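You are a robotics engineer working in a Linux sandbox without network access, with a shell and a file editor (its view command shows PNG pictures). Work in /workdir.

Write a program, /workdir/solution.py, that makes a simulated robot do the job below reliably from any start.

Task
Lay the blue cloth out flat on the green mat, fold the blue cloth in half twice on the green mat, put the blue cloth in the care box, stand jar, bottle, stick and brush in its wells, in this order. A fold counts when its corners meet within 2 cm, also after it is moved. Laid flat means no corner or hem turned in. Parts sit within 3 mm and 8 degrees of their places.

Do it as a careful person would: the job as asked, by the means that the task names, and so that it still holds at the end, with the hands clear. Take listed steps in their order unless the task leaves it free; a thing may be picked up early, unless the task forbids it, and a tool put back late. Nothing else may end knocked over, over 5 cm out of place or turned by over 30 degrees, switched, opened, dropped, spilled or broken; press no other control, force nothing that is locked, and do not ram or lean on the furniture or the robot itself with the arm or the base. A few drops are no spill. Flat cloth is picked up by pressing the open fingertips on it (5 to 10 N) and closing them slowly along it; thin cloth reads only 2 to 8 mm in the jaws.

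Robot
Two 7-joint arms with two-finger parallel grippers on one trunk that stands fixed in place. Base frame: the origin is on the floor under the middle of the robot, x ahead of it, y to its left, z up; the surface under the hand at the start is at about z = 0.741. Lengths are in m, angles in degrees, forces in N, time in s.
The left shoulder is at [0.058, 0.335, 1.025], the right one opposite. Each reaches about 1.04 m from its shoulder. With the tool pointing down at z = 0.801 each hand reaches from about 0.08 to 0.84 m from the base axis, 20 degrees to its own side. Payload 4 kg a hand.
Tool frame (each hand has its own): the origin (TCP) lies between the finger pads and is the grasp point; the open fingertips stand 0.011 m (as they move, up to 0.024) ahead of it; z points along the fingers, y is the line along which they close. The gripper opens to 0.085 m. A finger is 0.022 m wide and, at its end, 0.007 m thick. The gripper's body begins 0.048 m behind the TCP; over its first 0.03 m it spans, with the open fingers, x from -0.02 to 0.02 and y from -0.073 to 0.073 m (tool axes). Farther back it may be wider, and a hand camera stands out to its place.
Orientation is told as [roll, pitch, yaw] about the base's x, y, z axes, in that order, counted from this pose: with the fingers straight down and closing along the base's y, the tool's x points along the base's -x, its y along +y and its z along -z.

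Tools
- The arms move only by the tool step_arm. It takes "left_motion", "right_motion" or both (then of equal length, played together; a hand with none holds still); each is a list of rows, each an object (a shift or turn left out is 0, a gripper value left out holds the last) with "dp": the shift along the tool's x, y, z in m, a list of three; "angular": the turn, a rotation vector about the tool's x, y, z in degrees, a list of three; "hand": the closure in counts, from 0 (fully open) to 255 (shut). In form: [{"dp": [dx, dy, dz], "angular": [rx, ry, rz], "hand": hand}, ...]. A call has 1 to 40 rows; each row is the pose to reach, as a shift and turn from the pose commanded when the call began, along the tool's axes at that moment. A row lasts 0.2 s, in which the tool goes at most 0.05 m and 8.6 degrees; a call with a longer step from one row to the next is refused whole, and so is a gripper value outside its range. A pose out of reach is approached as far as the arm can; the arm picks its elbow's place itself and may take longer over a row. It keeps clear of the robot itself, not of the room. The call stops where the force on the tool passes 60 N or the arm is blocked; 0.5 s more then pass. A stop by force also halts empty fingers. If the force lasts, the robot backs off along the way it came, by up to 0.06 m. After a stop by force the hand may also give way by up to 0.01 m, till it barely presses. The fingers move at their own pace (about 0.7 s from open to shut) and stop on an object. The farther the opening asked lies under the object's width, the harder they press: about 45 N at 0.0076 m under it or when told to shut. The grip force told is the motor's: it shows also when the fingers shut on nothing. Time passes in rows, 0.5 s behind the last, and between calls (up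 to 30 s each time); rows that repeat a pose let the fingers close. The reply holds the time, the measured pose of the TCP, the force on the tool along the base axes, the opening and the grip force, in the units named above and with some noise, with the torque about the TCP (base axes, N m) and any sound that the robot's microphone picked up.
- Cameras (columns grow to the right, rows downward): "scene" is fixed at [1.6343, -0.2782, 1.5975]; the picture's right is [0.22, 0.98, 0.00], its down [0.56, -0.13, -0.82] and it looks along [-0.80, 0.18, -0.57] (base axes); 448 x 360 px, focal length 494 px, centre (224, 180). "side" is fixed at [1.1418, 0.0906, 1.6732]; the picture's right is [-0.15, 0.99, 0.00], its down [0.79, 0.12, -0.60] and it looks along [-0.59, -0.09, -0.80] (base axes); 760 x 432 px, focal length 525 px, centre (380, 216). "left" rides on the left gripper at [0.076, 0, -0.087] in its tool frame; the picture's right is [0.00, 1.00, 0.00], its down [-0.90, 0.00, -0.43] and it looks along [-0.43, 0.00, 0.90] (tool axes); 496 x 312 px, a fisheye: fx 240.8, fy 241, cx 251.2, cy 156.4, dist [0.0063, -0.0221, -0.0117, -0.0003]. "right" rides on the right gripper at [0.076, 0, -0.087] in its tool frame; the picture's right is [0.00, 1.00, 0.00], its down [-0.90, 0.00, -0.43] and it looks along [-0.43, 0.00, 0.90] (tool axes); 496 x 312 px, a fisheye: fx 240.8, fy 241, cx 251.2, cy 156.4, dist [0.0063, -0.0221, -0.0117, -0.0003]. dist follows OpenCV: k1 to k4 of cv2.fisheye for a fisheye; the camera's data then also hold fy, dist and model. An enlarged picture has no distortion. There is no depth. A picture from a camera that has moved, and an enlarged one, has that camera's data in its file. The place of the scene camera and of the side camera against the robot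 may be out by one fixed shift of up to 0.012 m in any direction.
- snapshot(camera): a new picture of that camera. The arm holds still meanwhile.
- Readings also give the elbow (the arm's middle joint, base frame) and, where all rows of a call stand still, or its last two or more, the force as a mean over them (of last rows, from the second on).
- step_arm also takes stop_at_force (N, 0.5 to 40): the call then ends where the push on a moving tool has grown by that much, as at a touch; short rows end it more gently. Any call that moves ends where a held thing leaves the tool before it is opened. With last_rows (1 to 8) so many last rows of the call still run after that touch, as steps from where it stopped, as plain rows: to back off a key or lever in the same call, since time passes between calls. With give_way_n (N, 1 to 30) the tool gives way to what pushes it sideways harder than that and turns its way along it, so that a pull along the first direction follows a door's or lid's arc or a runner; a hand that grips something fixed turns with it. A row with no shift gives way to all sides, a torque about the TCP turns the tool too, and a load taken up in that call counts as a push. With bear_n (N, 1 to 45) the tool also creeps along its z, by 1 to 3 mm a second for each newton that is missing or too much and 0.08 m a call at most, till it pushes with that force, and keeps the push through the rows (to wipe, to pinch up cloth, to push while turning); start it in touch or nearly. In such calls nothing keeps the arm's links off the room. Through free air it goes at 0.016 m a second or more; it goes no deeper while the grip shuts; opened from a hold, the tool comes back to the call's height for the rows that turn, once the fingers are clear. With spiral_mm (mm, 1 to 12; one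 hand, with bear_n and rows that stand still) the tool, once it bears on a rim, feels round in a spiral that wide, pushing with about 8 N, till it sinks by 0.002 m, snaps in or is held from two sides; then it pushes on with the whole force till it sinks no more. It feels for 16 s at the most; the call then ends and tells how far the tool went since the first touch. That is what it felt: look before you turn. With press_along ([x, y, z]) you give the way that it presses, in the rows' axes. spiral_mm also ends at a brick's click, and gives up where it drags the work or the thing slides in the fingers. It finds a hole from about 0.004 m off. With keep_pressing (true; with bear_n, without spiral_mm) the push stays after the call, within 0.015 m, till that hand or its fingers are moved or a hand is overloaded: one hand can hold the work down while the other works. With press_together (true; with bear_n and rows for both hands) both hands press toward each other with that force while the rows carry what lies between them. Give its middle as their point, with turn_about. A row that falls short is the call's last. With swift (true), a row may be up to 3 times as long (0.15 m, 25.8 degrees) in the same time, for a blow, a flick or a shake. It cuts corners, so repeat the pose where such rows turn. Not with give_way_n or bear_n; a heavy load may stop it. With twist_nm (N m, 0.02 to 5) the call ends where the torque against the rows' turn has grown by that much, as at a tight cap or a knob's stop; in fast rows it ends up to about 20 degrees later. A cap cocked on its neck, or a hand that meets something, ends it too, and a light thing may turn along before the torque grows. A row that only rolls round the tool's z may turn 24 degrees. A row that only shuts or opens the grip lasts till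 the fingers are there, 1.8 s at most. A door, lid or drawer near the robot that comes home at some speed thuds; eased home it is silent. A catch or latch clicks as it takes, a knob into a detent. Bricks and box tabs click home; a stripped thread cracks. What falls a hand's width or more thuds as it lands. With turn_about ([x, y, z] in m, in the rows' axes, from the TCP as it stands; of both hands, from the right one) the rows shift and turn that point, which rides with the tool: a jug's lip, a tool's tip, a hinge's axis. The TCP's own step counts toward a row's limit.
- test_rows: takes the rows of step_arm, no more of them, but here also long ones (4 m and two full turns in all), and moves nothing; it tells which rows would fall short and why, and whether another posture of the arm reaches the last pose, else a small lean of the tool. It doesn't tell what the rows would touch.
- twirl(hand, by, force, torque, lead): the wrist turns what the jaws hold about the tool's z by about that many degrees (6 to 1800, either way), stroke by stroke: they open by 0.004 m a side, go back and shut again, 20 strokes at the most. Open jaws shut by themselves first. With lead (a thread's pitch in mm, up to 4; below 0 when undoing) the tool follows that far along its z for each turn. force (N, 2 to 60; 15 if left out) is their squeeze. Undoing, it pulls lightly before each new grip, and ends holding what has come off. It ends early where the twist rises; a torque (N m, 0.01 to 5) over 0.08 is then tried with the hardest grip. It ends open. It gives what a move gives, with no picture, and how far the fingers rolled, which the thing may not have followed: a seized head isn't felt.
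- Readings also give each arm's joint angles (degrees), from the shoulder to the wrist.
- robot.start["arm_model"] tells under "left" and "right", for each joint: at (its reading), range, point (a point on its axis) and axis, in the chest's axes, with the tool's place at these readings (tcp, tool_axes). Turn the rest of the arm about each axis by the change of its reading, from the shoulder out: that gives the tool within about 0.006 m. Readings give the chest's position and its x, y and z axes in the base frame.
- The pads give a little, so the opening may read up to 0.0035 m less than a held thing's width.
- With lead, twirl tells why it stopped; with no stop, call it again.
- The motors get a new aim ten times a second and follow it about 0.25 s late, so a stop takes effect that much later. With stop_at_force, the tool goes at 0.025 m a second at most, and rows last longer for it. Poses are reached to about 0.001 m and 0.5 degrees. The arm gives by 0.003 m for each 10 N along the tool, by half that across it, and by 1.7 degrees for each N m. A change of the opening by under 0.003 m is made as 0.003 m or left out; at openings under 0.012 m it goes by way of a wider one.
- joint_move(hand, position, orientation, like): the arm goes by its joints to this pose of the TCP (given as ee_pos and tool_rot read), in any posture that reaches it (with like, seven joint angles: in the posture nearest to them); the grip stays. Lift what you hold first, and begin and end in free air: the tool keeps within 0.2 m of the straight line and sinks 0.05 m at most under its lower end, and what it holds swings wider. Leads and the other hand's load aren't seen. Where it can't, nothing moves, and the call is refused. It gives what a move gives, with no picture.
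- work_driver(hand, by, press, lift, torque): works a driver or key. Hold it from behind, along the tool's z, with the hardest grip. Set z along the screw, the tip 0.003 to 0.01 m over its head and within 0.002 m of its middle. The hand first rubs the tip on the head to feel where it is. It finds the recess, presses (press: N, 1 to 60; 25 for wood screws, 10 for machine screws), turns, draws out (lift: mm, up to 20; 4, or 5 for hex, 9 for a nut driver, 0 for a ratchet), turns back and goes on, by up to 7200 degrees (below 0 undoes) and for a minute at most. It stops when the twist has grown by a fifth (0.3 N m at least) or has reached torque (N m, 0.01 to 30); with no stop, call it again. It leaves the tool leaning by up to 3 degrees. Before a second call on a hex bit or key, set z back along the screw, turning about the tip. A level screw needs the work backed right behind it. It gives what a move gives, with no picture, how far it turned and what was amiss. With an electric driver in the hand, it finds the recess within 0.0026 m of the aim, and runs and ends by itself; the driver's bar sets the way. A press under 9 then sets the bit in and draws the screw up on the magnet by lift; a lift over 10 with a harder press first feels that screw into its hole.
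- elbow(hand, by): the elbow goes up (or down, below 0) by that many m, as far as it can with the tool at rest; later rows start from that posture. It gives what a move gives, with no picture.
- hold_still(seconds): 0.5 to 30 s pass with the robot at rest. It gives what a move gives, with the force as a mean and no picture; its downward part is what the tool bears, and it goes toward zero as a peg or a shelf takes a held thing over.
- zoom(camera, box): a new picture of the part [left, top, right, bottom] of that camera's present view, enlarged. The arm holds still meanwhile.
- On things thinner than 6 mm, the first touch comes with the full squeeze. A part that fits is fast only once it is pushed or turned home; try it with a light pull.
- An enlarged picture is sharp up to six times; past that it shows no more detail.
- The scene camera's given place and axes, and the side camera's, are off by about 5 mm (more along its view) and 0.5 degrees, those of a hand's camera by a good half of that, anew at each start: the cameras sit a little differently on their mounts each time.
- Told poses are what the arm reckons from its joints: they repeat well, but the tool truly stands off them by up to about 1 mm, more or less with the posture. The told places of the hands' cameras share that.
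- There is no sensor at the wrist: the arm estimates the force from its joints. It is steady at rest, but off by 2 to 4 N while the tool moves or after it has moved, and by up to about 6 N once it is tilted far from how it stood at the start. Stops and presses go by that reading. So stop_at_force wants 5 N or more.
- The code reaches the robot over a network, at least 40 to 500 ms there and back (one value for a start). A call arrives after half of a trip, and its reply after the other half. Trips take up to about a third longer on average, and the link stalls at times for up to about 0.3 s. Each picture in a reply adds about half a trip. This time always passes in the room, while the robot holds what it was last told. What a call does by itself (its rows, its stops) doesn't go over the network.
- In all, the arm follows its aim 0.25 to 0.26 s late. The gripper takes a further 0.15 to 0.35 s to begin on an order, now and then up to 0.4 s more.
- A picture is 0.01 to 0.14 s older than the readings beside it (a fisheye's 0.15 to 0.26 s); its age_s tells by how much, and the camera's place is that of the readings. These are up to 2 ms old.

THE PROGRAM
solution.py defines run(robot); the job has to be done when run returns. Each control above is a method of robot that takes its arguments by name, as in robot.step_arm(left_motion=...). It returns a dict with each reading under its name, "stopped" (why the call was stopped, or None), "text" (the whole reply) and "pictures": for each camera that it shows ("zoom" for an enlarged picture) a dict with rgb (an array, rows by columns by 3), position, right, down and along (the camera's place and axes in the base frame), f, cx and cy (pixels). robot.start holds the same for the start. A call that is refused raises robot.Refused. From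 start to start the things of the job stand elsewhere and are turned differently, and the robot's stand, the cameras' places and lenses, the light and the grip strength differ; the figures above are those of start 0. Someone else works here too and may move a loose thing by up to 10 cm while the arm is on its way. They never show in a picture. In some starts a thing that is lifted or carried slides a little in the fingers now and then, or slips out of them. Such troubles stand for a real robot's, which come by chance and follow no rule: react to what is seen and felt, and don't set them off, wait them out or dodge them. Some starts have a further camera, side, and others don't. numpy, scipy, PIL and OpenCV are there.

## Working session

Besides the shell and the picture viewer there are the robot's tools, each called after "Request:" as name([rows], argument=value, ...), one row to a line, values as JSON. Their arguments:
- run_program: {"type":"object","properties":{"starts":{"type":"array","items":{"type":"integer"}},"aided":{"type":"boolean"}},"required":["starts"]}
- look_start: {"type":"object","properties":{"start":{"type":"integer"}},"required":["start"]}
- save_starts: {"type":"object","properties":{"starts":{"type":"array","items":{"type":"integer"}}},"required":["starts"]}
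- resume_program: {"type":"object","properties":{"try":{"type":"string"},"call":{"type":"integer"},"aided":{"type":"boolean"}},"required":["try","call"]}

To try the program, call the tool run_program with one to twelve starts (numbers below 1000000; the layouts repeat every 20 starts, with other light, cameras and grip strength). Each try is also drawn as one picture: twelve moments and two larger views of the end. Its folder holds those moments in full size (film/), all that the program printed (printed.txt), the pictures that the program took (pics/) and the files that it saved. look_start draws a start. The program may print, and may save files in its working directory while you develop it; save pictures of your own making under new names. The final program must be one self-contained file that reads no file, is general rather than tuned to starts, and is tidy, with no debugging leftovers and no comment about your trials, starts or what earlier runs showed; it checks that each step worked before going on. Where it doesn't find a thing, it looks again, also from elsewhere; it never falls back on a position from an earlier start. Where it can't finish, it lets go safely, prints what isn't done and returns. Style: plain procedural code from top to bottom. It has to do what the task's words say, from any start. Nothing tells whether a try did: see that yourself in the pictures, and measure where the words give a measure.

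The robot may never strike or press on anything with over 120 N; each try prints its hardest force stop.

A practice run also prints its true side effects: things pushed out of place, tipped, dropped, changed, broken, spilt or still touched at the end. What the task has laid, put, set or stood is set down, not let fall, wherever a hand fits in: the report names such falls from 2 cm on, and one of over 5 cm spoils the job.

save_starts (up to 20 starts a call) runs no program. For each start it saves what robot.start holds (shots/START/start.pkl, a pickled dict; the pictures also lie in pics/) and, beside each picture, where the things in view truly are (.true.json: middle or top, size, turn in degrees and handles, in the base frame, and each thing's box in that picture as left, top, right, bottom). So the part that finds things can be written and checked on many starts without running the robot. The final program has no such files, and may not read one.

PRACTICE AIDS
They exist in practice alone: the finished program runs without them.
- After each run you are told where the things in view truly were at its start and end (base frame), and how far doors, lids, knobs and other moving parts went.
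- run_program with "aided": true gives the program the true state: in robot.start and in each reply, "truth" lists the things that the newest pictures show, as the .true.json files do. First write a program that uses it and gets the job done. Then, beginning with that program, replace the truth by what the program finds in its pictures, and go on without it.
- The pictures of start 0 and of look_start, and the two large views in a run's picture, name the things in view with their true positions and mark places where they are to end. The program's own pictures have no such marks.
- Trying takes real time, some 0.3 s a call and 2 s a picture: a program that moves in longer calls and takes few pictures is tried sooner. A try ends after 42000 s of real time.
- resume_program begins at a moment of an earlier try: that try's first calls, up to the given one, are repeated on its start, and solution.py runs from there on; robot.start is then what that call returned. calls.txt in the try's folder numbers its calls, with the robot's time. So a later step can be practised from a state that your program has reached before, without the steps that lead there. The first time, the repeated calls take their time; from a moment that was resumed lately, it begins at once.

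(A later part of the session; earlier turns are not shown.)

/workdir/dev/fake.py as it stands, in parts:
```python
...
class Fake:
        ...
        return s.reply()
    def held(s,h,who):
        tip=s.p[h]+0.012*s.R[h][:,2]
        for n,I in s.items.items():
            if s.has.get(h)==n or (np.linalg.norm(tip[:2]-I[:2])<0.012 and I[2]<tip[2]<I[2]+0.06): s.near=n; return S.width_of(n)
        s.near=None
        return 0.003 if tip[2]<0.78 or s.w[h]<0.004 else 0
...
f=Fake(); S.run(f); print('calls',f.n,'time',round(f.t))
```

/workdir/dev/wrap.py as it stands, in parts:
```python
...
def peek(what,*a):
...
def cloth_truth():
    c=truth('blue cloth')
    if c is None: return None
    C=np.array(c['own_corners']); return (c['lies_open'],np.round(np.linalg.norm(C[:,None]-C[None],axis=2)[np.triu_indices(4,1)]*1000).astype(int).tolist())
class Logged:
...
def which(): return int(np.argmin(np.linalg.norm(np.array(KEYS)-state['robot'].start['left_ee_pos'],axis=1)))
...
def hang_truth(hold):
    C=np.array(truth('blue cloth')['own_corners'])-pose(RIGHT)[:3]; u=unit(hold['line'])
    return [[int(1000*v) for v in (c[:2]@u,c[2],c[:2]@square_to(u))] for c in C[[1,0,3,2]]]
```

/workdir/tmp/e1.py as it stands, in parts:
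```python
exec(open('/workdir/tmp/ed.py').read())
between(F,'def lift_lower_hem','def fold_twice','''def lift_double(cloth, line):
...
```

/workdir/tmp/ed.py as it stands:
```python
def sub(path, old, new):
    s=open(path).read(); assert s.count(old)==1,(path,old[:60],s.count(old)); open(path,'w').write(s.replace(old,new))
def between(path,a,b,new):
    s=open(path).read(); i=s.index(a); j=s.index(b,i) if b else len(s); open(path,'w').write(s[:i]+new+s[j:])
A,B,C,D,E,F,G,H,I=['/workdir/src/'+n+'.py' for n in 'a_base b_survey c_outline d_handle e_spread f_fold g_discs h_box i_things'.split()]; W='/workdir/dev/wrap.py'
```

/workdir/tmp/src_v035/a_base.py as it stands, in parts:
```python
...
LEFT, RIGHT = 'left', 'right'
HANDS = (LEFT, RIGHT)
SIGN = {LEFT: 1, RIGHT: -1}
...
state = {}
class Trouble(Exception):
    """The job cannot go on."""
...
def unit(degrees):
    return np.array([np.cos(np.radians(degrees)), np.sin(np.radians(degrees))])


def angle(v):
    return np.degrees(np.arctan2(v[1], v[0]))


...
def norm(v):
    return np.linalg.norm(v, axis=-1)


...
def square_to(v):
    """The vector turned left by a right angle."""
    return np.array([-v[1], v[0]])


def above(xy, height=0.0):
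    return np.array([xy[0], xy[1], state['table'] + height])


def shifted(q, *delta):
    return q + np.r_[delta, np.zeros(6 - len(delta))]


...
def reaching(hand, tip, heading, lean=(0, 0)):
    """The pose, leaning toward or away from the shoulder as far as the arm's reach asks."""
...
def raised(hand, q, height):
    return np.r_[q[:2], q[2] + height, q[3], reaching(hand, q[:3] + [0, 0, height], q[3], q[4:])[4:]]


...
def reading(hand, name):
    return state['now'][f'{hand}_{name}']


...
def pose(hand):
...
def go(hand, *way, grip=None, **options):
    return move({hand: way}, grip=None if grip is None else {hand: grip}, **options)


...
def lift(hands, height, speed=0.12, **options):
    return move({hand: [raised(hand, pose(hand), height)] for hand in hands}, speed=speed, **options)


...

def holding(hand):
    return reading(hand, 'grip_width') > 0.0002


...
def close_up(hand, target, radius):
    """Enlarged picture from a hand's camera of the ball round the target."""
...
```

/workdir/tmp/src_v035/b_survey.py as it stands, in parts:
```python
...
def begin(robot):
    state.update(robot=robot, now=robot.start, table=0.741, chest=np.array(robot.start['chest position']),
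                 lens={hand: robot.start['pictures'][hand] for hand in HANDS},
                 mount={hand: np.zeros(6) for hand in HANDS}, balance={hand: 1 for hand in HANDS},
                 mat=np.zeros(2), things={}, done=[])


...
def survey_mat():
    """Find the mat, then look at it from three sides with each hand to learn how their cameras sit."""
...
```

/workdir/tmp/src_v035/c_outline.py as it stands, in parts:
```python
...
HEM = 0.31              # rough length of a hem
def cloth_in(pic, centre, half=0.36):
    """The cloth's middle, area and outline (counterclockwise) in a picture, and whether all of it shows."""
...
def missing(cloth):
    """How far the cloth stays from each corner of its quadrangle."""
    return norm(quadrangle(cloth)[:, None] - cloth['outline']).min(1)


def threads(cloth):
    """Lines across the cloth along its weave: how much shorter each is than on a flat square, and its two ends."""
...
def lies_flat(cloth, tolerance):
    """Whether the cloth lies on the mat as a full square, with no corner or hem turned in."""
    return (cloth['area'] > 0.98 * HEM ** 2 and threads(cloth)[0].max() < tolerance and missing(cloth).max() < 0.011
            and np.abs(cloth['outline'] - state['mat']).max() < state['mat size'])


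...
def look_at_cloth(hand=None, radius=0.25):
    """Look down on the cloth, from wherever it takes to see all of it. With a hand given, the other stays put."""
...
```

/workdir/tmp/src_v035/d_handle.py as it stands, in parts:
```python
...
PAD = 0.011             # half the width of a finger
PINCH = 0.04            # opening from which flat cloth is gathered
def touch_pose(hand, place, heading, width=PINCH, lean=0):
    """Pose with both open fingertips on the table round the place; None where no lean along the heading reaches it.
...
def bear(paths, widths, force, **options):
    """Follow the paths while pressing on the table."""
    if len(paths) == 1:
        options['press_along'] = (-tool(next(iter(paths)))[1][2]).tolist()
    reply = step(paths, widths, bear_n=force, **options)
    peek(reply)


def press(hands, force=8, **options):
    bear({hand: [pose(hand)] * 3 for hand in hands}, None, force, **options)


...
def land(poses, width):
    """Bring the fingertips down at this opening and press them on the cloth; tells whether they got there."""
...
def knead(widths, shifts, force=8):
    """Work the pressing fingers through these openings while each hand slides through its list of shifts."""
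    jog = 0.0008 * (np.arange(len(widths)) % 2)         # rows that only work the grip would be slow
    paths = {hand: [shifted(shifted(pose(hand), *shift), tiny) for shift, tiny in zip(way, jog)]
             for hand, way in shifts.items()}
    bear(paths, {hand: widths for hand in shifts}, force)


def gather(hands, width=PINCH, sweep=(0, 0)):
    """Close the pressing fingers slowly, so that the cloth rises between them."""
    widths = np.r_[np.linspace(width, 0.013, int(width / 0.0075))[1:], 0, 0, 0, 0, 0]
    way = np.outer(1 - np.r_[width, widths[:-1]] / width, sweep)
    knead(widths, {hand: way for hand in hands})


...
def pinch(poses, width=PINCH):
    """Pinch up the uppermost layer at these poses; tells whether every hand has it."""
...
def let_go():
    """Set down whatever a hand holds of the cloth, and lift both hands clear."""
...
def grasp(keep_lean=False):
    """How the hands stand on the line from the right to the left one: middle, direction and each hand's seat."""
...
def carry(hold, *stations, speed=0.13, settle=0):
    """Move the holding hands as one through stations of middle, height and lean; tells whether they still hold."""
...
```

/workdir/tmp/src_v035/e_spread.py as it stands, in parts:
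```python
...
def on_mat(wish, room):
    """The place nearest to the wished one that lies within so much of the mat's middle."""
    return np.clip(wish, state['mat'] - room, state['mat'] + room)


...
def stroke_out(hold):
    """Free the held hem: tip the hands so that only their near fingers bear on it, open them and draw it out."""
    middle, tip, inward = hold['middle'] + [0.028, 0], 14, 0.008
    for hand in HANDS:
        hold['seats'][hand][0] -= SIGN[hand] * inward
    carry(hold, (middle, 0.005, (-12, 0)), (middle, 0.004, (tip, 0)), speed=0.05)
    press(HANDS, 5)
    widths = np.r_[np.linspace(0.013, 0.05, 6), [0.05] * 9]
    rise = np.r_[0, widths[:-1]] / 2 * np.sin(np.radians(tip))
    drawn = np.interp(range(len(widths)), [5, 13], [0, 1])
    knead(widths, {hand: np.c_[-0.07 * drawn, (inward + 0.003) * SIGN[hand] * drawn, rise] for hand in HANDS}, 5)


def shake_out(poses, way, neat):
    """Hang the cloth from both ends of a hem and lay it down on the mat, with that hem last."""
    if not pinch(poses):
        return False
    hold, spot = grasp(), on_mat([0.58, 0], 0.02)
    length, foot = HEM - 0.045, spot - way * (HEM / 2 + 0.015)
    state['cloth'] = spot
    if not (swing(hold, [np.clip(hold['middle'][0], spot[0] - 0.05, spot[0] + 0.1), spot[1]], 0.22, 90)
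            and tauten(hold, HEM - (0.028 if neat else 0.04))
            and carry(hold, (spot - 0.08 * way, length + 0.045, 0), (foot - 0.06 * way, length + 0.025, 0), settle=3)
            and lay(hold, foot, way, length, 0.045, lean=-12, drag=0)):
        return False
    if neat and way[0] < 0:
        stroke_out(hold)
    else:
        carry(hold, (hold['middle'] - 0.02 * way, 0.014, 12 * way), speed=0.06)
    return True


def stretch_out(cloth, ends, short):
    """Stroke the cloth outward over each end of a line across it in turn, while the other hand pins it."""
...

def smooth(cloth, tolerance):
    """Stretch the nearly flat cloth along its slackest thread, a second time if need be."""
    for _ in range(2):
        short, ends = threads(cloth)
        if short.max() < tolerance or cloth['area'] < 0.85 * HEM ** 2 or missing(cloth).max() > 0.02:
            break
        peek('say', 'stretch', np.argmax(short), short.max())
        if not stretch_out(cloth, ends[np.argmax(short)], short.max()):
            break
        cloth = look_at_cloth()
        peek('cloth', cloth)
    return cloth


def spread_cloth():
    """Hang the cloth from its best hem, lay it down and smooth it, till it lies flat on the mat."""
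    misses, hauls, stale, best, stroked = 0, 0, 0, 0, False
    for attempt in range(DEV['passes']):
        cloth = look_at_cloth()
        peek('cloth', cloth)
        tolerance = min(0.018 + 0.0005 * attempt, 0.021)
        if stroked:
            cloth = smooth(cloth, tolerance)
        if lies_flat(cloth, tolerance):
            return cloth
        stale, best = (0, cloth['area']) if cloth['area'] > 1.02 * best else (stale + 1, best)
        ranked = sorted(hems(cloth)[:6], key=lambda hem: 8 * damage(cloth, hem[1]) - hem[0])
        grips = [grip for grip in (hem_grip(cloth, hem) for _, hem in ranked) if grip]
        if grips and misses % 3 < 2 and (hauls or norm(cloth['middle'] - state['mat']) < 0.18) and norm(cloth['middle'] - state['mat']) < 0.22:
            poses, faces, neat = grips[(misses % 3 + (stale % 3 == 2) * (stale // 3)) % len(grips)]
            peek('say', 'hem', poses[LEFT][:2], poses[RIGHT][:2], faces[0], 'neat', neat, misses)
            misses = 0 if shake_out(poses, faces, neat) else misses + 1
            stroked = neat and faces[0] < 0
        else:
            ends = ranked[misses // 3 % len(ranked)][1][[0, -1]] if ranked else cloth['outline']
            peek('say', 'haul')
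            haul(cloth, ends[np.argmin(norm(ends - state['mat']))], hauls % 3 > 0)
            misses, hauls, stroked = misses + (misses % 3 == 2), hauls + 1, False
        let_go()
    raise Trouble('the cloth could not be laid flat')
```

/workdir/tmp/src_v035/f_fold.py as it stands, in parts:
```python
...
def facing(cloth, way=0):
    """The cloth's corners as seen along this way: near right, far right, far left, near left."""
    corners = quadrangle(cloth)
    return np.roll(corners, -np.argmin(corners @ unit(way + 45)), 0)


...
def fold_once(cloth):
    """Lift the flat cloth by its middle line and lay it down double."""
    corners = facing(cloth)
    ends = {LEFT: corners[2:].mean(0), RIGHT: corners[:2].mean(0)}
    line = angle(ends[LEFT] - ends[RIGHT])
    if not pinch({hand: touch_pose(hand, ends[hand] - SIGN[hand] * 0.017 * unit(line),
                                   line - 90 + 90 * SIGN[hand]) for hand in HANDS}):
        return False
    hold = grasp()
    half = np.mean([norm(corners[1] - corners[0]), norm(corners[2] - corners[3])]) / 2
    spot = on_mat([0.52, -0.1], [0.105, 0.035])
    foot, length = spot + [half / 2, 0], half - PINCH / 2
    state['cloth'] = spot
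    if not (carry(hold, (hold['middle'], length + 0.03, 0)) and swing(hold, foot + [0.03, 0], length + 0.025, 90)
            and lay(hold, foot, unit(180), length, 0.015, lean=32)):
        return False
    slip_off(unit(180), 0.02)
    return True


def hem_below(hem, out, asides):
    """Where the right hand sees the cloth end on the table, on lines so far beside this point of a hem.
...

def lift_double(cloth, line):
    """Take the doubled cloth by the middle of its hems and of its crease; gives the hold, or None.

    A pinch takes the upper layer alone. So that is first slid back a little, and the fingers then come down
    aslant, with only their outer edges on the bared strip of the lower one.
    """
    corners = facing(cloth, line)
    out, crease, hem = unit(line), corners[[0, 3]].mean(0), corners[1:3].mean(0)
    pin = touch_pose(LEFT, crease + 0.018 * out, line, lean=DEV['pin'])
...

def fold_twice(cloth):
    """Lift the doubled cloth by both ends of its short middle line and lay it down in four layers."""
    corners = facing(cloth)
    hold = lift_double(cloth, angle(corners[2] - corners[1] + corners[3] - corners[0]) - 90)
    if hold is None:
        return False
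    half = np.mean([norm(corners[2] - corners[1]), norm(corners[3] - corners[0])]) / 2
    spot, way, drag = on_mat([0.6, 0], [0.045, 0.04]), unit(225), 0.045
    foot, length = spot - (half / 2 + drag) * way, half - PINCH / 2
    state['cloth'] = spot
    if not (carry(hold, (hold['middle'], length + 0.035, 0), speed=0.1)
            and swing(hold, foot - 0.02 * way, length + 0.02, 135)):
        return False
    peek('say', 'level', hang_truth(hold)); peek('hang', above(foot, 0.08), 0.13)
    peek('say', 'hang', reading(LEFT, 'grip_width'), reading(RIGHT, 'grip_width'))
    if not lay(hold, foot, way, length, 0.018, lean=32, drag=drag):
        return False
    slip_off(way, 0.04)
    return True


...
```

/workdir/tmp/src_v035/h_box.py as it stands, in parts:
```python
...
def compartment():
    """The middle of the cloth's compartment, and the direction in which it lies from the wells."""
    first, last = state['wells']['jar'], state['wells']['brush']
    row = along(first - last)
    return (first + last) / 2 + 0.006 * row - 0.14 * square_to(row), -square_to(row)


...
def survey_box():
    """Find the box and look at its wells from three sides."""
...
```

View /workdir/tmp/t.png

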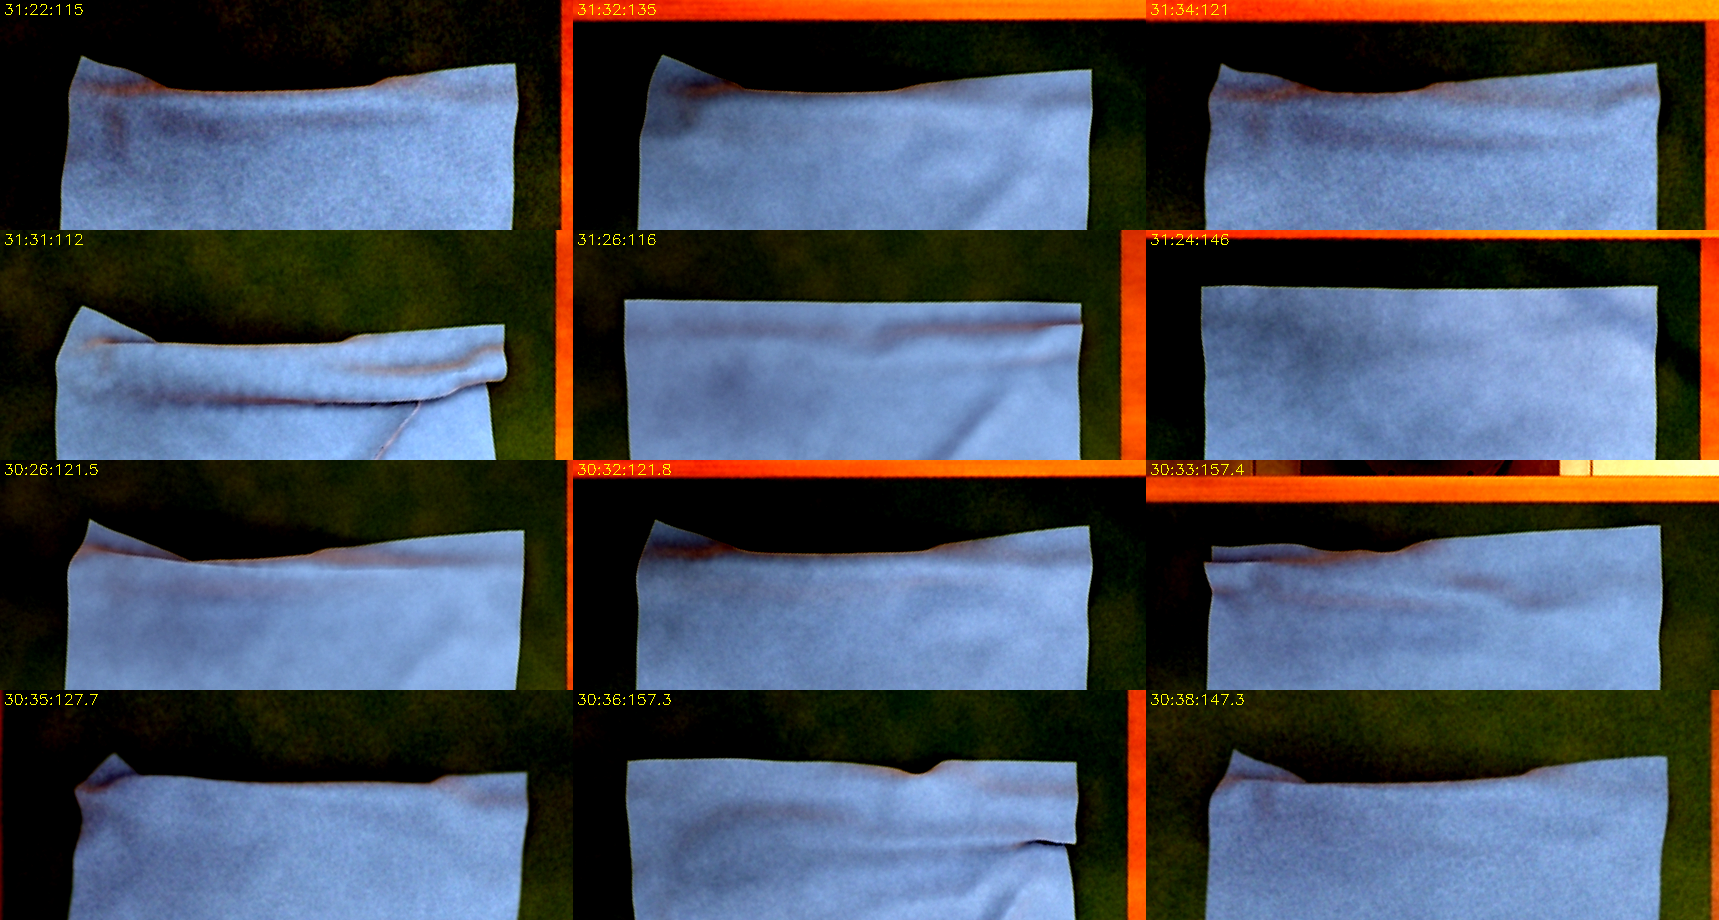

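```bash
cd /workdir; cat > tmp/e2.py <<'E'
exec(open('/workdir/tmp/ed.py').read())
sub(A,"    return reading(hand, 'grip_width') > 0.0002","    return 0.0002 < reading(hand, 'grip_width') < 0.012")
sub(A,"def holding(hand):\n","def holding(hand):\n    \"\"\"Whether the fingers are shut on cloth.\"\"\"\n")
between(D,"    widths = np.r_[np.linspace(width, 0.013","def held(","""    widths = np.r_[np.linspace(width, 0.013, int(width / 0.0075))[1:], 0, 0, 0]
    way = np.outer(1 - np.r_[width, widths[:-1]] / width, sweep)
    knead(widths, {hand: way for hand in hands})
    if max(reading(hand, 'grip_width') for hand in hands) > 0.012:
        knead([0.013, 0, 0], {hand: np.zeros((3, 2)) for hand in hands})


""")
between(E,"    middle, tip, inward = hold","def shake_out","""    middle, tip, inward, spread = hold['middle'] + [DEV['rear'], 0], 14, 0.005, DEV['spread']
    carry(hold, (middle - [0.01, 0], 0.04, (-12, 0)), (middle, 0.015, (0, 0)), speed=0.06)
    for hand in HANDS:
        hold['seats'][hand][0] -= SIGN[hand] * inward
    carry(hold, (middle, 0.004, (tip, 0)), speed=0.05)
    peek('landed', above(middle), 0.2)
    press(HANDS, 5)
    widths = np.r_[np.linspace(0.013, 0.05, 6), [0.05] * 9]
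    rise = np.r_[0, widths[:-1]] / 2 * np.sin(np.radians(tip))
    drawn, apart_by = (np.interp(range(len(widths)), rows, [0, 1]) for rows in ([5, 13], [2, 11]))
    knead(widths, {hand: np.c_[-0.075 * drawn, (inward + spread) * SIGN[hand] * apart_by, rise] for hand in HANDS}, 5)


""")
between(E,"def smooth(","def spread_cloth",'''def smooth(cloth, tolerance):
    """Stretch the nearly flat cloth along its slackest thread."""
    short, ends = threads(cloth)
    if short.max() > tolerance and cloth['area'] > 0.9 * HEM ** 2 and missing(cloth).max() < 0.02:
        peek('say', 'stretch', np.argmax(short), short.max())
        stretch_out(cloth, ends[np.argmax(short)], short.max())
        cloth = look_at_cloth()
        peek('cloth', cloth)
    return cloth


''')
between(F,"def lift_double","def fold_twice",'''def take_hems(crease, hem, line):
    """Pinch both hems of the doubled cloth with the right hand; tells whether it has them.

    A plain pinch takes the upper layer alone. So that is first slid back a little while the left hand pins the
    crease, and the fingers then come down aslant, with only their outer edges on the bared strip of the lower one.
    """
    out = unit(line)
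    pin = {LEFT: touch_pose(LEFT, crease + 0.018 * out, line, lean=28)}
    for attempt in range(4):
        if not land({**pin, RIGHT: touch_pose(RIGHT, hem - (PAD + 0.002) * out, line)}, PINCH):
            break
        pin, start, back = {}, pose(RIGHT), DEV['back'] + 0.002 * attempt
        bear({LEFT: [pose(LEFT)] * 5, RIGHT: [shifted(start, *(-share * back * out)) for share in (0.3, 0.7, 1, 1, 1)]},
             None, 5)
        go(RIGHT, raised(RIGHT, pose(RIGHT), 0.02), reaching(RIGHT, above(hem - 0.015 * out, 0.05), line, -15 * out),
           speed=0.1, settle=2)
        seen = hem_below(hem, out, [-0.027, -0.022, 0.022, 0.027])
        if seen is None:
            break
        hem, followed = seen, (hem - seen) @ out
        peek('say', 'followed', followed)
        if followed > back - 0.008:
            continue
        if not land({RIGHT: touch_pose(RIGHT, hem - (PAD + 0.001) * out, line, lean=-20)}, PINCH):
            break
        DEV['tag'] = 'heel'; close_up(RIGHT, above(hem), 0.05)
        gather([RIGHT])
        low = pose(RIGHT)
        go(RIGHT, shifted(low, *(-0.002 * out), 0.025), speed=0.1, settle=2)
        seen = hem_below(hem, out, [-0.006, 0, 0.006])
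        peek('say', 'under', low[4:], seen is None or (seen - hem) @ out, reading(RIGHT, 'grip_width'))
        go(RIGHT, shifted(low, 0, 0, 0.002), speed=0.1)
        if holding(RIGHT) and (seen is None or (hem - seen) @ out > 0.016):
            return True
        press([RIGHT], 5)
        knead(np.linspace(0.013, PINCH + 0.01, 7), {RIGHT: np.zeros((7, 2))}, 5)
    return False


def lift_double(cloth):
    """Take the doubled cloth by the middle of its hems and of its crease; gives the hold, or None."""
    corners = facing(cloth)
    crease, hem = corners[[0, 3]].mean(0), corners[1:3].mean(0)
    line = angle(corners[2] - corners[1] + corners[3] - corners[0]) - 90
    if not take_hems(crease, hem, line):
        return None
    press([LEFT])
    gather([LEFT])
    lift([LEFT], 0.02)
    for inset in (0.015, 0.022):
        if not holding(LEFT):
            pinch({LEFT: touch_pose(LEFT, crease + inset * unit(line), line, lean=25)})
    peek('say', 'double', reading(LEFT, 'grip_width'), reading(RIGHT, 'grip_width'))
    return grasp(keep_lean=True) if held(HANDS) else None


''')
sub(F,"    hold = lift_double(cloth, angle(corners[2] - corners[1] + corners[3] - corners[0]) - 90)\n","    hold = lift_double(cloth)\n")
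sub(F,"    peek('say', 'level', hang_truth(hold)); peek('hang', above(foot, 0.08), 0.13)\n    peek('say', 'hang', reading(LEFT, 'grip_width'), reading(RIGHT, 'grip_width'))\n","    peek('say', 'level', hang_truth(hold))\n")
sub(F,"spot = on_mat([0.52, -0.1], [0.105, 0.035])","spot = on_mat([0.5, -0.15], [0.115, 0.04])")
open('/workdir/src/j_run.py','w').write('''
# ---------------------------------------------------------------- the job

def folded(cloth, times):
    """Whether the outline is that of the cloth folded so many times."""
    if times == 0:
        return lies_flat(cloth, 0.021)
    corners = facing(cloth)
    sides = norm(corners - np.roll(corners, 1, 0)) - HEM / 2 * np.array([2, 1, 2, 1] if times == 1 else [1] * 4)
    return -0.02 < sides.min() and sides.max() < 0.02 and missing(cloth).max() < 0.015


def lies_stowed(cloth):
    """Whether the folded cloth lies within the walls of its compartment."""
    middle, out = compartment()
    return folded(cloth, 2) and np.abs((cloth['outline'] - middle) @ np.array([out, square_to(out)]).T).max() < 0.106


def put_cloth_away():
    """Lay the cloth flat, fold it twice and stow it; begin again where a step has spoilt it."""
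    cloth, folds = spread_cloth(), 0
    for _ in range(12):
        (fold_once, fold_twice, stow_cloth)[folds](cloth)
        let_go()
        cloth = look_at_cloth(radius=(0.21, 0.15, 0.16)[folds])
        peek('cloth', cloth); peek('quarter', above(state['cloth']), 0.14); print(state['now']['time'], folds, cloth_truth())
        if folds == 2 and lies_stowed(cloth):
            return
        if folds < 2 and folded(cloth, folds + 1):
            folds += 1
        elif not folded(cloth, folds) or np.abs(cloth['outline'] - state['mat']).max() > state['mat size']:
            cloth, folds = spread_cloth(), 0
    raise Trouble('the cloth could not be folded and stowed')
''')
E
python3 tmp/e2.py; cat > dev/u10.py <<'E'
def guarded(f,*a):
    try: f(*a); return True
    except Exception as e:
        import traceback; print(f.__name__,state['now']['time'],traceback.format_exc()[-250:] if not isinstance(e,Trouble) else e); return None
class Timed(Logged):
    def __getattr__(s,name):
        if state['now']['time']>DEV['limit'] and DEV.get('who','').count('spread'): raise Trouble('time')
        return Logged.__getattr__(s,name)
def run(robot):
    begin(Timed(robot)); k=which(); DEV.update(limit=230,passes=8,back=(0.015,0.013)[k%2],rear=(0.035,0.028)[k//2%2],spread=0.012)
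    survey_mat(); survey_box()
    state['cloth']=cloth_in(state['robot'].start['pictures']['scene'],state['mat'],0.6)['middle']
    print(guarded(put_cloth_away), DEV['wall'])
E
bash dev/mk.sh dev/u10.py; cat dev/fake.py | head -70; sed -n 1,249p src/i_things.py
```

```text
1687 solution.py
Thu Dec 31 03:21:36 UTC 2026
# kinematic stand-in: python3 dev/fake.py [layout] ; runs solution.py against a drawn table
import sys,pickle,json,os,numpy as np,cv2
from scipy.spatial.transform import Rotation as Rot
sys.path.insert(0,'/workdir'); os.chdir('/workdir/tmp')
import solution as S
K=int(sys.argv[1]) if len(sys.argv)>1 else 0
st=pickle.load(open(f'/workdir/shots/{K}/start.pkl','rb')); T={t['name']:t for t in json.load(open(f'/workdir/shots/{K}/pics/000_scene.true.json'))['things']}
mat=np.array(T['green mat']['top'][:2]); D=np.diag([-1.,1,-1])
def rect(c,a,b,deg=0):
    e=S.unit(deg); n=S.square_to(e); return np.array([c+e*a*i+n*b*j for i,j in((-1,-1),(1,-1),(1,1),(-1,1))])
class Fake:
    class Refused(Exception): pass
    def __init__(s):
        s.start=dict(st,truth=list(T.values())); s.t=0
        s.p={h:np.array(st[h+'_ee_pos']) for h in S.HANDS}; s.R={h:Rot.from_euler('xyz',st[h+'_tool_rot'],degrees=True).as_matrix()@D for h in S.HANDS}
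        s.head={h:180*round((S.angle(s.p[h][:2]-[.058,.335*S.SIGN[h]])-S.SIGN[h]*(8+st[h+'_joint angles'][6]))/180) for h in S.HANDS}; s.w={h:0.085 for h in S.HANDS}; s.n=0; s.has={}; s.items={n:np.r_[T[v]['centre'][:2],0.741] for n,v in S.NAMES.items()}
        c=np.array(T['blue cloth']['own_corners'])[:,:2]; s.poly=np.array([c[3],c[3]+[0.08,-0.03],c[3]+[0.16,-0.01],c[2],c[0]+[0.03,0.04],c[0],c[1]])
    def reply(s,stopped=None):
        r={'time':round(s.t,1),'stopped':stopped,'text':'','truth':list(T.values())}
        for h in S.HANDS:
            r[h+'_ee_pos']=s.p[h].tolist(); r[h+'_tool_rot']=Rot.from_matrix(s.R[h]@D).as_euler('xyz',degrees=True).tolist(); r[h+'_grip_width']=s.w[h]; r[h+'_grip_force']=30.; r[h+'_contact_force']=[0,0,0]; r[h+'_torque']=[0,0,0]; r[h+'_elbow']=((S.shoulder(h)+s.p[h]-0.31*s.R[h][:,2])/2+[0,0,0.3]).tolist() if 'chest' in S.state else [0,0,0]
            r[h+'_joint angles']=[0]*6+[S.SIGN[h]*(S.bearing(h,s.p[h])-s.head[h])-8]
        return r
    def step_arm(s,**kw):
        s.n+=1; k=3 if kw.get('swift') else 1; ns=set(); who=[]; fr=sys._getframe(1)
        while fr: who.append(fr.f_code.co_name); fr=fr.f_back
        for h in S.HANDS:
            rows=kw.get(h+'_motion')
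            if not rows: continue
            json.dumps(rows); ns.add(len(rows)); p0,R0=s.p[h],s.R[h]; warn=None
            for i,row in enumerate(rows):
                p=p0+R0@row.get('dp',[0,0,0]); R=R0@Rot.from_rotvec(row.get('angular',[0,0,0]),degrees=True).as_matrix()
                d=np.linalg.norm(p-s.p[h]); a=np.degrees(Rot.from_matrix(s.R[h].T@R).magnitude())
                if d>0.05*k or a>8.6*k: raise Fake.Refused(f'row {i} {d} {a} {who[:6]}')
                pp=s.p[h]; s.p[h],s.R[h]=p,R; z=R[:,2]; lean=S.along(z[:2])*np.degrees(np.arctan2(np.hypot(*z[:2]),-z[2]))
                s.head[h]+=S.wrap(S.angle(S.tilt(lean).T@R[:,0])-s.head[h]); w=np.linalg.norm(p-0.31*z-S.shoulder(h))
                if not 0.295<w<0.72: warn=f'stretch {w:.3f}'
                if abs(s.head[h]-S.bearing(h,p))>166: warn=f'heading {s.head[h]:.0f}'
                if s.has.get(h): s.items[s.has[h]]=s.items[s.has[h]]+p-pp
                if 'hand' in row:
                    want=0.085*(1-row['hand']/255); lim=s.held(h,who); s.w[h]=max(want,lim); s.has[h]=s.near if want<lim else None
            if warn: print('  fake:',h,warn,[n for n in who[1:9] if n not in('f','call','step','move')])
        assert len(ns)==1 and max(ns)<=40; s.t+=0.2*max(ns)+0.6
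        c=S.on_mat([0.58,0],0.02)
        if 'haul' in who and 'slide' in who: s.poly=S.on_mat([0.5,0],0.02)+np.array([[-0.08,-0.16],[0.22,-0.07],[0.12,0.22],[-0.1,0.15],[-0.13,0.05]])
        if 'stretch_out' in who and 'lift' in who: s.poly=rect(c,0.158,0.158,2)
        if 'lay' in who or 'stow_cloth' in who:
            if 'fold_once' in who: s.poly=rect(S.on_mat([0.52,-0.1],[0.105,0.035]),0.078,0.157,1)
            elif 'fold_twice' in who: s.poly=rect(S.on_mat([0.6,0],[0.045,0.04]),0.08,0.08,45)
            elif 'stow_cloth' in who: s.poly=rect(mat+[0.005,-0.345],0.08,0.08,0)
            else: s.poly=rect(c,0.158,0.158,2); s.poly[K%4]+=(c-s.poly[K%4])*([0.18,0.02] if K%3 else [0.02,0.18])
        return s.reply()
    def held(s,h,who):
        tip=s.p[h]+0.012*s.R[h][:,2]
        for n,I in s.items.items():
            if s.has.get(h)==n or (np.linalg.norm(tip[:2]-I[:2])<0.012 and I[2]<tip[2]<I[2]+0.06): s.near=n; return S.width_of(n)
        s.near=None
        return 0.003 if tip[2]<0.78 or s.w[h]<0.004 else 0
    def elbow(s,hand,by): s.t+=1.5; return s.reply()
    def joint_move(s,hand,position,orientation,like): s.p[hand]=np.array(position); s.R[hand]=Rot.from_euler('xyz',orientation,degrees=True).as_matrix()@D; s.head[hand]=0; return s.reply()
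    def hold_still(s,seconds): s.t+=seconds; return s.reply()
    def cam(s,c):
        p=dict(st['pictures'][c])
        if c in S.HANDS: R=s.R[c]; p.update(position=s.p[c]+R@S.CAMERA,right=R@[0,1,0],down=R@[-0.902,0,-0.431],along=R@[-0.431,0,0.902])
        return p
    def rays(s,p,u,v):
        x=(u-p['cx'])/p['f']; y=(v-p['cy'])/p['f']; z=np.ones_like(x)
        if p.get('model')=='fisheye':
            r=np.hypot(x,y)+1e-9; th=r
            for _ in range(5): th=r/np.polyval([*p['dist'][::-1],1],np.minimum(th,1.2)**2)

# ---------------------------------------------------------------- standing the things in their wells

HOLD = 0.031            # fingertips above the foot of a standing thing
LEEWAY = 0.018          # opening beyond a thing's width
SLANT = 55              # lean of the hand that takes a lying thing to set it up
LOW = 0.016             # its fingertips from that thing's foot


def relay():
    """The place on the mat where things pass from hand to hand."""
    return on_mat([0.49, state['mat'][1] - 0.02], 0.15)


def note_things(pic, centre, half):
    """Take down where the picture shows the things that are not in their wells yet; tells which it shows."""
    fits = {name: find_thing(pic, name, centre, half) for name in THINGS if name not in state['done']}
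    found = {name: (place, turn) for name, (merit, place, turn) in fits.items()
             if (merit > 0.47 or merit > 0.38 and norm(state['things'].get(name, [place])[0] - place) < 0.015)
             and not any(other > merit and norm(there - place) < 0.02 for other, there, _ in fits.values())}
    peek('say', 'fits', *[(name, round(float(m), 2), turn, off_truth(name, p)) for name, (m, p, turn) in fits.items() if m > 0.3])
    state['things'].update(found)
    return found


def room(name, places, heading, extent):
    """The least gap between the other things and an oblong of this extent at any of these places."""
    axes = np.array([unit(heading), unit(heading + 90)])
    return min([norm(np.maximum(np.abs((there - np.atleast_2d(places)) @ axes.T) - extent, 0)).min()
                - (width_of(other) if turn is None else height_of(other)) / 2
                for other, (there, turn) in state['things'].items() if other != name] + [0.02])


def hold_pose(hand, name, place, heading, lean=0, foot=0.0):
    """Pose that holds the thing standing at this place."""
    q = make_pose(hand, above(place, foot + HOLD + 0.012), heading, lean * unit(heading))
    return backed(q, tips_ahead(width_of(name)) - TIP - 0.012)


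def roomy_pose(hand, name, place):
    """The hold on a standing thing that also reaches the relay place and leaves the fingers most room, if any."""
    best, choice = -np.inf, None
    for heading in bearing(hand, place) + np.arange(-90, 91, 10):
        leans = [lean for lean in sorted(range(-39, 40, 3), key=abs)
                 if all(within_reach(hand, hold_pose(hand, name, p, heading, lean)) for p in (place, relay()))]
        if leans:
            merit = room(name, place, heading, [0.014, (width_of(name) + LEEWAY) / 2 + 0.02])
            merit -= 0.0005 * abs(leans[0]) + 0.00002 * abs(heading - bearing(hand, place))
            if merit > best:
                best, choice = merit, hold_pose(hand, name, place, heading, leans[0], ground(place))
    return choice


def has(hand, name):
    return abs(reading(hand, 'grip_width') - width_of(name)) < 0.005


def take(hand, name, q):
    """Come down round the thing and shut the fingers on it; tells whether they have it."""
    lying = state['things'][name][1] is not None
    go(hand, raised(hand, q, width_of(name) + 0.01 if lying else height_of(name) - HOLD + 0.01), speed=0.1)
    if not go(hand, q, speed=0.05, stop_at_force=8):
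        if not lying or pose(hand)[2] > q[2] + 0.016:
            return False
        go(hand, shifted(pose(hand), 0, 0, 0.004), speed=0.05)
    set_grip([hand], 0)
    peek('say', 'take', hand, name, reading(hand, 'grip_width'), pose(hand)[2] - q[2], off_truth(name, q))
    return has(hand, name)


def release(hand, name):
    set_grip([hand], width_of(name) + 0.01)
    go(hand, backed(pose(hand), 0.065), speed=0.12)


def bring(hand, name, goal):
    """Carry the thing low to a pose, round the other things or else over them; tells whether it is still held."""
    start, lying = pose(hand), state['things'][name][1] is not None
    extent = [0.055, 0.055] if lying else [width_of(name) / 2, width_of(name) / 2 + 0.016]
    vias = [start[:2] + far * unit(way) for far in (0.002, 0.05, 0.1, 0.2) for way in range(0, 360, 15)]
    vias = [via for via in vias if on_table(via) and 0.005 < room(
        name, np.vstack([np.linspace(start[:2], via, 20), np.linspace(via, goal[:2], 40)]), start[3], extent)]
    via = min(vias, key=lambda via: norm(via - start[:2]) + norm(goal[:2] - via), default=start[:2])
    boxed = any(ground(place) for place in np.linspace(start[:2], via, 5)) or ground(goal[:2])
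    up = shifted(start, 0, 0, (0.095 if not vias else BOX_WALL + 0.016 if boxed else 0.02) - ground(start[:2]))
    go(hand, up, np.r_[via, up[2:]], np.r_[goal[:2], max(goal[2], up[2]), goal[3:]], goal, speed=0.15, settle=1)
    return has(hand, name)


def set_down(hand, name, q):
    if bring(hand, name, shifted(q, 0, 0, 0.014)):
        go(hand, shifted(q, 0, 0, -0.002), speed=0.015, stop_at_force=6)


def pass_on(hand, name):
    """Stand the thing on the relay place."""
    q = pose(hand)
    set_down(hand, name, hold_pose(hand, name, relay(), q[3], q[4:] @ unit(q[3]), 0.001))


def turn_round(hand, name):
    """Lay the lying thing on the relay place, square to the right arm."""
    q, out = pose(hand), bearing(hand, relay())
    heading = out + wrap(2 * (bearing(RIGHT, relay()) + 90 - out)) / 2
    lean = (q[4:] @ unit(q[3])) * unit(heading)
    set_down(hand, name, make_pose(hand, above(relay(), 0.003 + 0.0002 * norm(lean)), heading, lean))


def set_upright(hand, name):
    """Swing the lying thing up by a right angle and stand it on the mat."""
    q = pose(hand)
    end = np.r_[above(q, LOW), q[3], (SLANT - 90) * unit(q[3])]
    go(hand, shifted(q, 0, 0, 0.025), shifted(end, 0, 0, 0.025), shifted(end, 0, 0, 0.012), speed=0.1)
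    if has(hand, name):
        go(hand, shifted(end, 0, 0, -0.008), speed=0.012, stop_at_force=5)


def seat(name):
    """Feel the held thing down into its well; tells whether it went in."""
    q = hold_pose(RIGHT, name, state['wells'][name], pose(RIGHT)[3], foot=WELL_FLOOR)
    depth = WELL_TOP - WELL_FLOOR
    if not go(RIGHT, shifted(q, 0, 0, depth + 0.018), speed=0.1, settle=2):
        return False
    go(RIGHT, shifted(q, 0, 0, depth + 0.012), speed=0.03, settle=1)
    peek('say', 'aim', name, pose(RIGHT)[:2] - q[:2], off_truth(name, q), well_error(name))
    go(RIGHT, shifted(q, 0, 0, -0.002), speed=0.012, stop_at_force=6)
    peek('say', 'down', pose(RIGHT)[:3] - q[:3], reading(RIGHT, 'contact_force'))
    if has(RIGHT, name) and pose(RIGHT)[2] > q[2] + depth - 0.007:
        step({RIGHT: [pose(RIGHT)] * 2}, bear_n=8, spiral_mm=3)
        peek('say', 'spiral', pose(RIGHT)[:3] - q[:3], state['now']['stopped'])
    return has(RIGHT, name) and pose(RIGHT)[2] < q[2] + depth - 0.007


def look_at_well(name):
    """From beside the well, take down where it is now; tells by how much it has moved, or None if it is not seen."""
    well = state['wells'][name]
    for radius, half in ((0.05, 0.03), (0.3, 0.15)):
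        pic = close_up(RIGHT, above(well, WELL_TOP), radius)
        place = find_well(pic, name, well, half)
        if place is not None:
            shift = centred(pic, place, WELLS[name], WELL_TOP) - well
            state['wells'] = {other: there + shift for other, there in state['wells'].items()}
            state['things'].update({other: (state['wells'][other], None) for other in state['done']})
            peek('say', 'well', radius, shift)
            return norm(shift)
    return None


def put_in_well(hand, name):
    """Centre the held thing by a second, crosswise grip, bring it beside its well, look, and put it in."""
    out, height = compartment()[1], BOX_WALL + 0.016
    q = make_pose(hand, [*state['things'][name][0], pose(hand)[2]], angle(out) + 90)
    set_grip([hand], width_of(name) + 0.01)
    go(hand, q, spin=80, speed=0.1, settle=1)
    set_grip([hand], 0)
    if not has(hand, name):
        return
    raise_elbows([hand])
    beside = 0.065 * out - 0.01 * square_to(out)
    for _ in range(3):
        if not bring(hand, name, hold_pose(hand, name, state['wells'][name] + beside, q[3], foot=height)):
            return
        moved = look_at_well(name)
        if moved is None:
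            break
        if moved < 0.02:
            if seat(name) or not has(hand, name):
                return
            go(hand, *[hold_pose(hand, name, place, q[3], foot=height)
                       for place in (pose(hand), state['wells'][name] + beside)], speed=0.08)
            break
    pass_on(hand, name)


def in_well(name):
    """Whether the right hand, from over the well, sees the thing's top right above it."""
    well, (top, radius, _) = state['wells'][name], THINGS[name][-1]
    travel({RIGHT: hold_pose(RIGHT, name, well, pose(RIGHT)[3], foot=0.085)}, {RIGHT: 0.06}, settle=1, height=0.11)
    pic = close_up(RIGHT, above(well, 0.05), 0.06)
    place = centred(pic, well, radius, WELL_FLOOR + top)
    fill = band_maps(plan(pic, grid(well, 0.6 * radius, CELL), WELL_FLOOR + top), name)[len(THINGS[name])].mean()
    peek('say', 'in well', name, fill, place - well, off_truth(name, well))
    return fill > 0.5 and norm(place - well) < 0.005


def next_move(name):
    """The hand that is to take the thing, its pose (None if it cannot reach) and what it is to do with it."""
    place, turn = state['things'][name]
    hand = RIGHT if place[1] < relay()[1] + 0.06 else LEFT
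    if turn is None:
        q = hold_pose(RIGHT, name, place, 0, foot=ground(place))
        if room(name, place, 0, [0.05, 0.05]) > 0.01 and within_reach(RIGHT, shifted(q, 0, 0, 0.1)):
            return RIGHT, q, put_in_well
        return hand, roomy_pose(hand, name, place), pass_on
    foot, out = place - unit(turn) * height_of(name) / 2, bearing(hand, place)
    q = make_pose(RIGHT, above(foot + LOW * unit(turn), PAD), turn + 180, -SLANT * unit(turn))
    if norm(place - relay()) < 0.08 and abs(abs(q[3] - bearing(RIGHT, place)) - 90) < 25 and within_reach(RIGHT, q):
        return RIGHT, q, set_upright
    tip = above(foot + 0.026 * unit(turn), max(ground(place) - 0.006, 0.003))
    return hand, reaching(hand, tip, out + wrap(2 * (turn - out)) / 2), turn_round


def reach_over(name):
    """Bring an open hand over the thing, searching for it if need be; tells the next move, or None."""
    hint, searches = state['things'].get(name, [state['mat'] + [0, 0.3]])[0], 0
    for _ in range(20):
        if name not in state['things']:
            note_things(*look_round(hint, searches), 0.25)
            searches += 1
            continue
        place, turn = state['things'][name]
        hand, q, action = next_move(name)
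        if q is None:
            return None
        hover = raised(hand, q, 0.075) if turn is None else reaching(hand, above(place, 0.11), q[3])
        other = LEFT if hand == RIGHT else RIGHT
        opening = width_of(name) + LEEWAY + (0 if turn is None else 0.006)
        travel({hand: hover, other: rest_pose(other)}, grip={hand: opening}, settle=2, height=0.13)
        pic = close_up(hand, above(place, 0.03), 0.3)
        if name not in note_things(pic, place, 0.16):
            del state['things'][name]
            continue
        seen, lying = state['things'][name]
        if lying is None:
            top, radius, _ = THINGS[name][-1]
            seen = centred(pic, seen, radius, ground(seen) + top)
            state['things'][name] = seen, None
        if norm(seen - place) < 0.015 and (lying is None) == (turn is None) and abs(wrap((lying or 0) - (turn or 0))) < 15:
            raise_elbows([hand])
            return hand, shifted(q, *(seen - place)), action
    return None


def stand_in_well(name):
    """Work the thing, wherever and however it lies, into the right hand and from there into its well."""
    for _ in range(14):
        found = reach_over(name)
        if found is None:
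            break
        hand, q, action = found
        if take(hand, name, q):
            action(hand, name)
        release(hand, name)
        state['things'][name] = backed(pose(hand), -0.065)[:2], None
        if action == put_in_well and norm(pose(hand)[:2] - state['wells'][name]) < 0.08 and in_well(name):
            state['things'][name] = state['wells'][name], None
            state['done'].append(name)
            return
    raise Trouble(f'the {name} could not be stood in its well')
```

```bash
cd /workdir; sed -i 's/S.on_mat(\[0.52,-0.1\],\[0.105,0.035\])/S.on_mat([0.5,-0.15],[0.115,0.04])/' dev/fake.py; sed -n 70,120p dev/fake.py | cut -c1-220; for k in 1 10; do timeout 280 python3 dev/fake.py $k 2>&1 | tail -12 | cut -c1-200; done
```

```text
            for _ in range(5): th=r/np.polyval([*p['dist'][::-1],1],np.minimum(th,1.2)**2)
            x,y,z=x/r*np.sin(th),y/r*np.sin(th),np.cos(th)
        d=x[...,None]*p['right']+y[...,None]*p['down']+z[...,None]*p['along']; return d/np.linalg.norm(d,axis=-1,keepdims=True)
    def draw(s,p):
        tex=np.zeros((1600,1600,3),np.uint8); tex[:]=(160,128,103); px=lambda P:np.round((np.array(P)+[0.2,0.8])[:,::-1]*1000).astype(np.int32)
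        cv2.fillPoly(tex,[px(rect(mat,.21,.21))],(86,124,99)); cv2.fillPoly(tex,[px(s.poly)],(110,160,220)) if not(p['position'][2]<0.93 and s.w['right']<0.01) else None
        H,W=p['rgb'].shape[:2]; d=s.rays(p,*np.meshgrid(np.arange(W)*1.,np.arange(H)*1.)); P=p['position']+d*((0.741-p['position'][2])/np.minimum(d[...,2:],-1e-3))
        im=cv2.remap(tex,((P[...,1]+0.8)*1000).astype(np.float32),((P[...,0]+0.2)*1000).astype(np.float32),1)
        def at(z): return (p['position']+d*((z-p['position'][2])/np.minimum(d[...,2:],-1e-3)))[...,:2]
        Q=at(0.768)-mat-[-0.135,-0.345]; im[(abs(Q[...,0])<0.03)&(abs(Q[...,1])<0.1)]=(200,188,162)
        for y,r in zip((.07,.0116,-.0382,-.0828),S.WELLS.values()): im[np.linalg.norm(Q-[0,y],axis=-1)<r]=(120,112,96)
        for n,I in s.items.items():
            z0=0
            for z1,r,c in S.THINGS[n]:
                t=np.mean(S.SHADES[(c or 'wood').split()[0]],0); g=np.exp(t[2]); col=np.array([g*np.exp(t[0]/2),g,g/np.exp(t[1]/2)])-8
                for z in np.linspace(z0,z1,5): im[np.linalg.norm(at(I[2]+z)-I[:2],axis=-1)<r]=col
                z0=z1
        p['rgb']=im; return p
    def snapshot(s,camera): return {'pictures':{camera:s.draw(s.cam(camera))},'stopped':None}
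    def zoom(s,camera,box):
        p=s.cam(camera); a=s.rays(p,np.array((box[0]+box[2])/2),np.array((box[1]+box[3])/2)); r=np.cross(p['down'],a); r/=np.linalg.norm(r)
        q=dict(rgb=np.zeros((496,496,3)),position=p['position'],along=a,right=r,down=np.cross(a,r),f=248/np.tan((box[2]-box[0])/2/p['f']),cx=248,cy=248)
        return {'pictures':{'zoom':s.draw(q)},'stopped':None}
f=Fake(); S.run(f); print('calls',f.n,'time',round(f.t))
145.9 0 (0.26, [101, 245, 123, 154, 70, 202])
183.1 1 (0.26, [101, 245, 123, 154, 70, 202])
203.1 2 (0.26, [101, 245, 123, 154, 70, 202])
True (0.159, 199.9)
calls 100 time 203
141.1 0 (0.28, [99, 265, 112, 168, 58, 196])
179.1 1 (0.28, [99, 265, 112, 168, 58, 196])
200.7 2 (0.28, [99, 265, 112, 168, 58, 196])
True (0.234, 197.5)
calls 98 time 201
```

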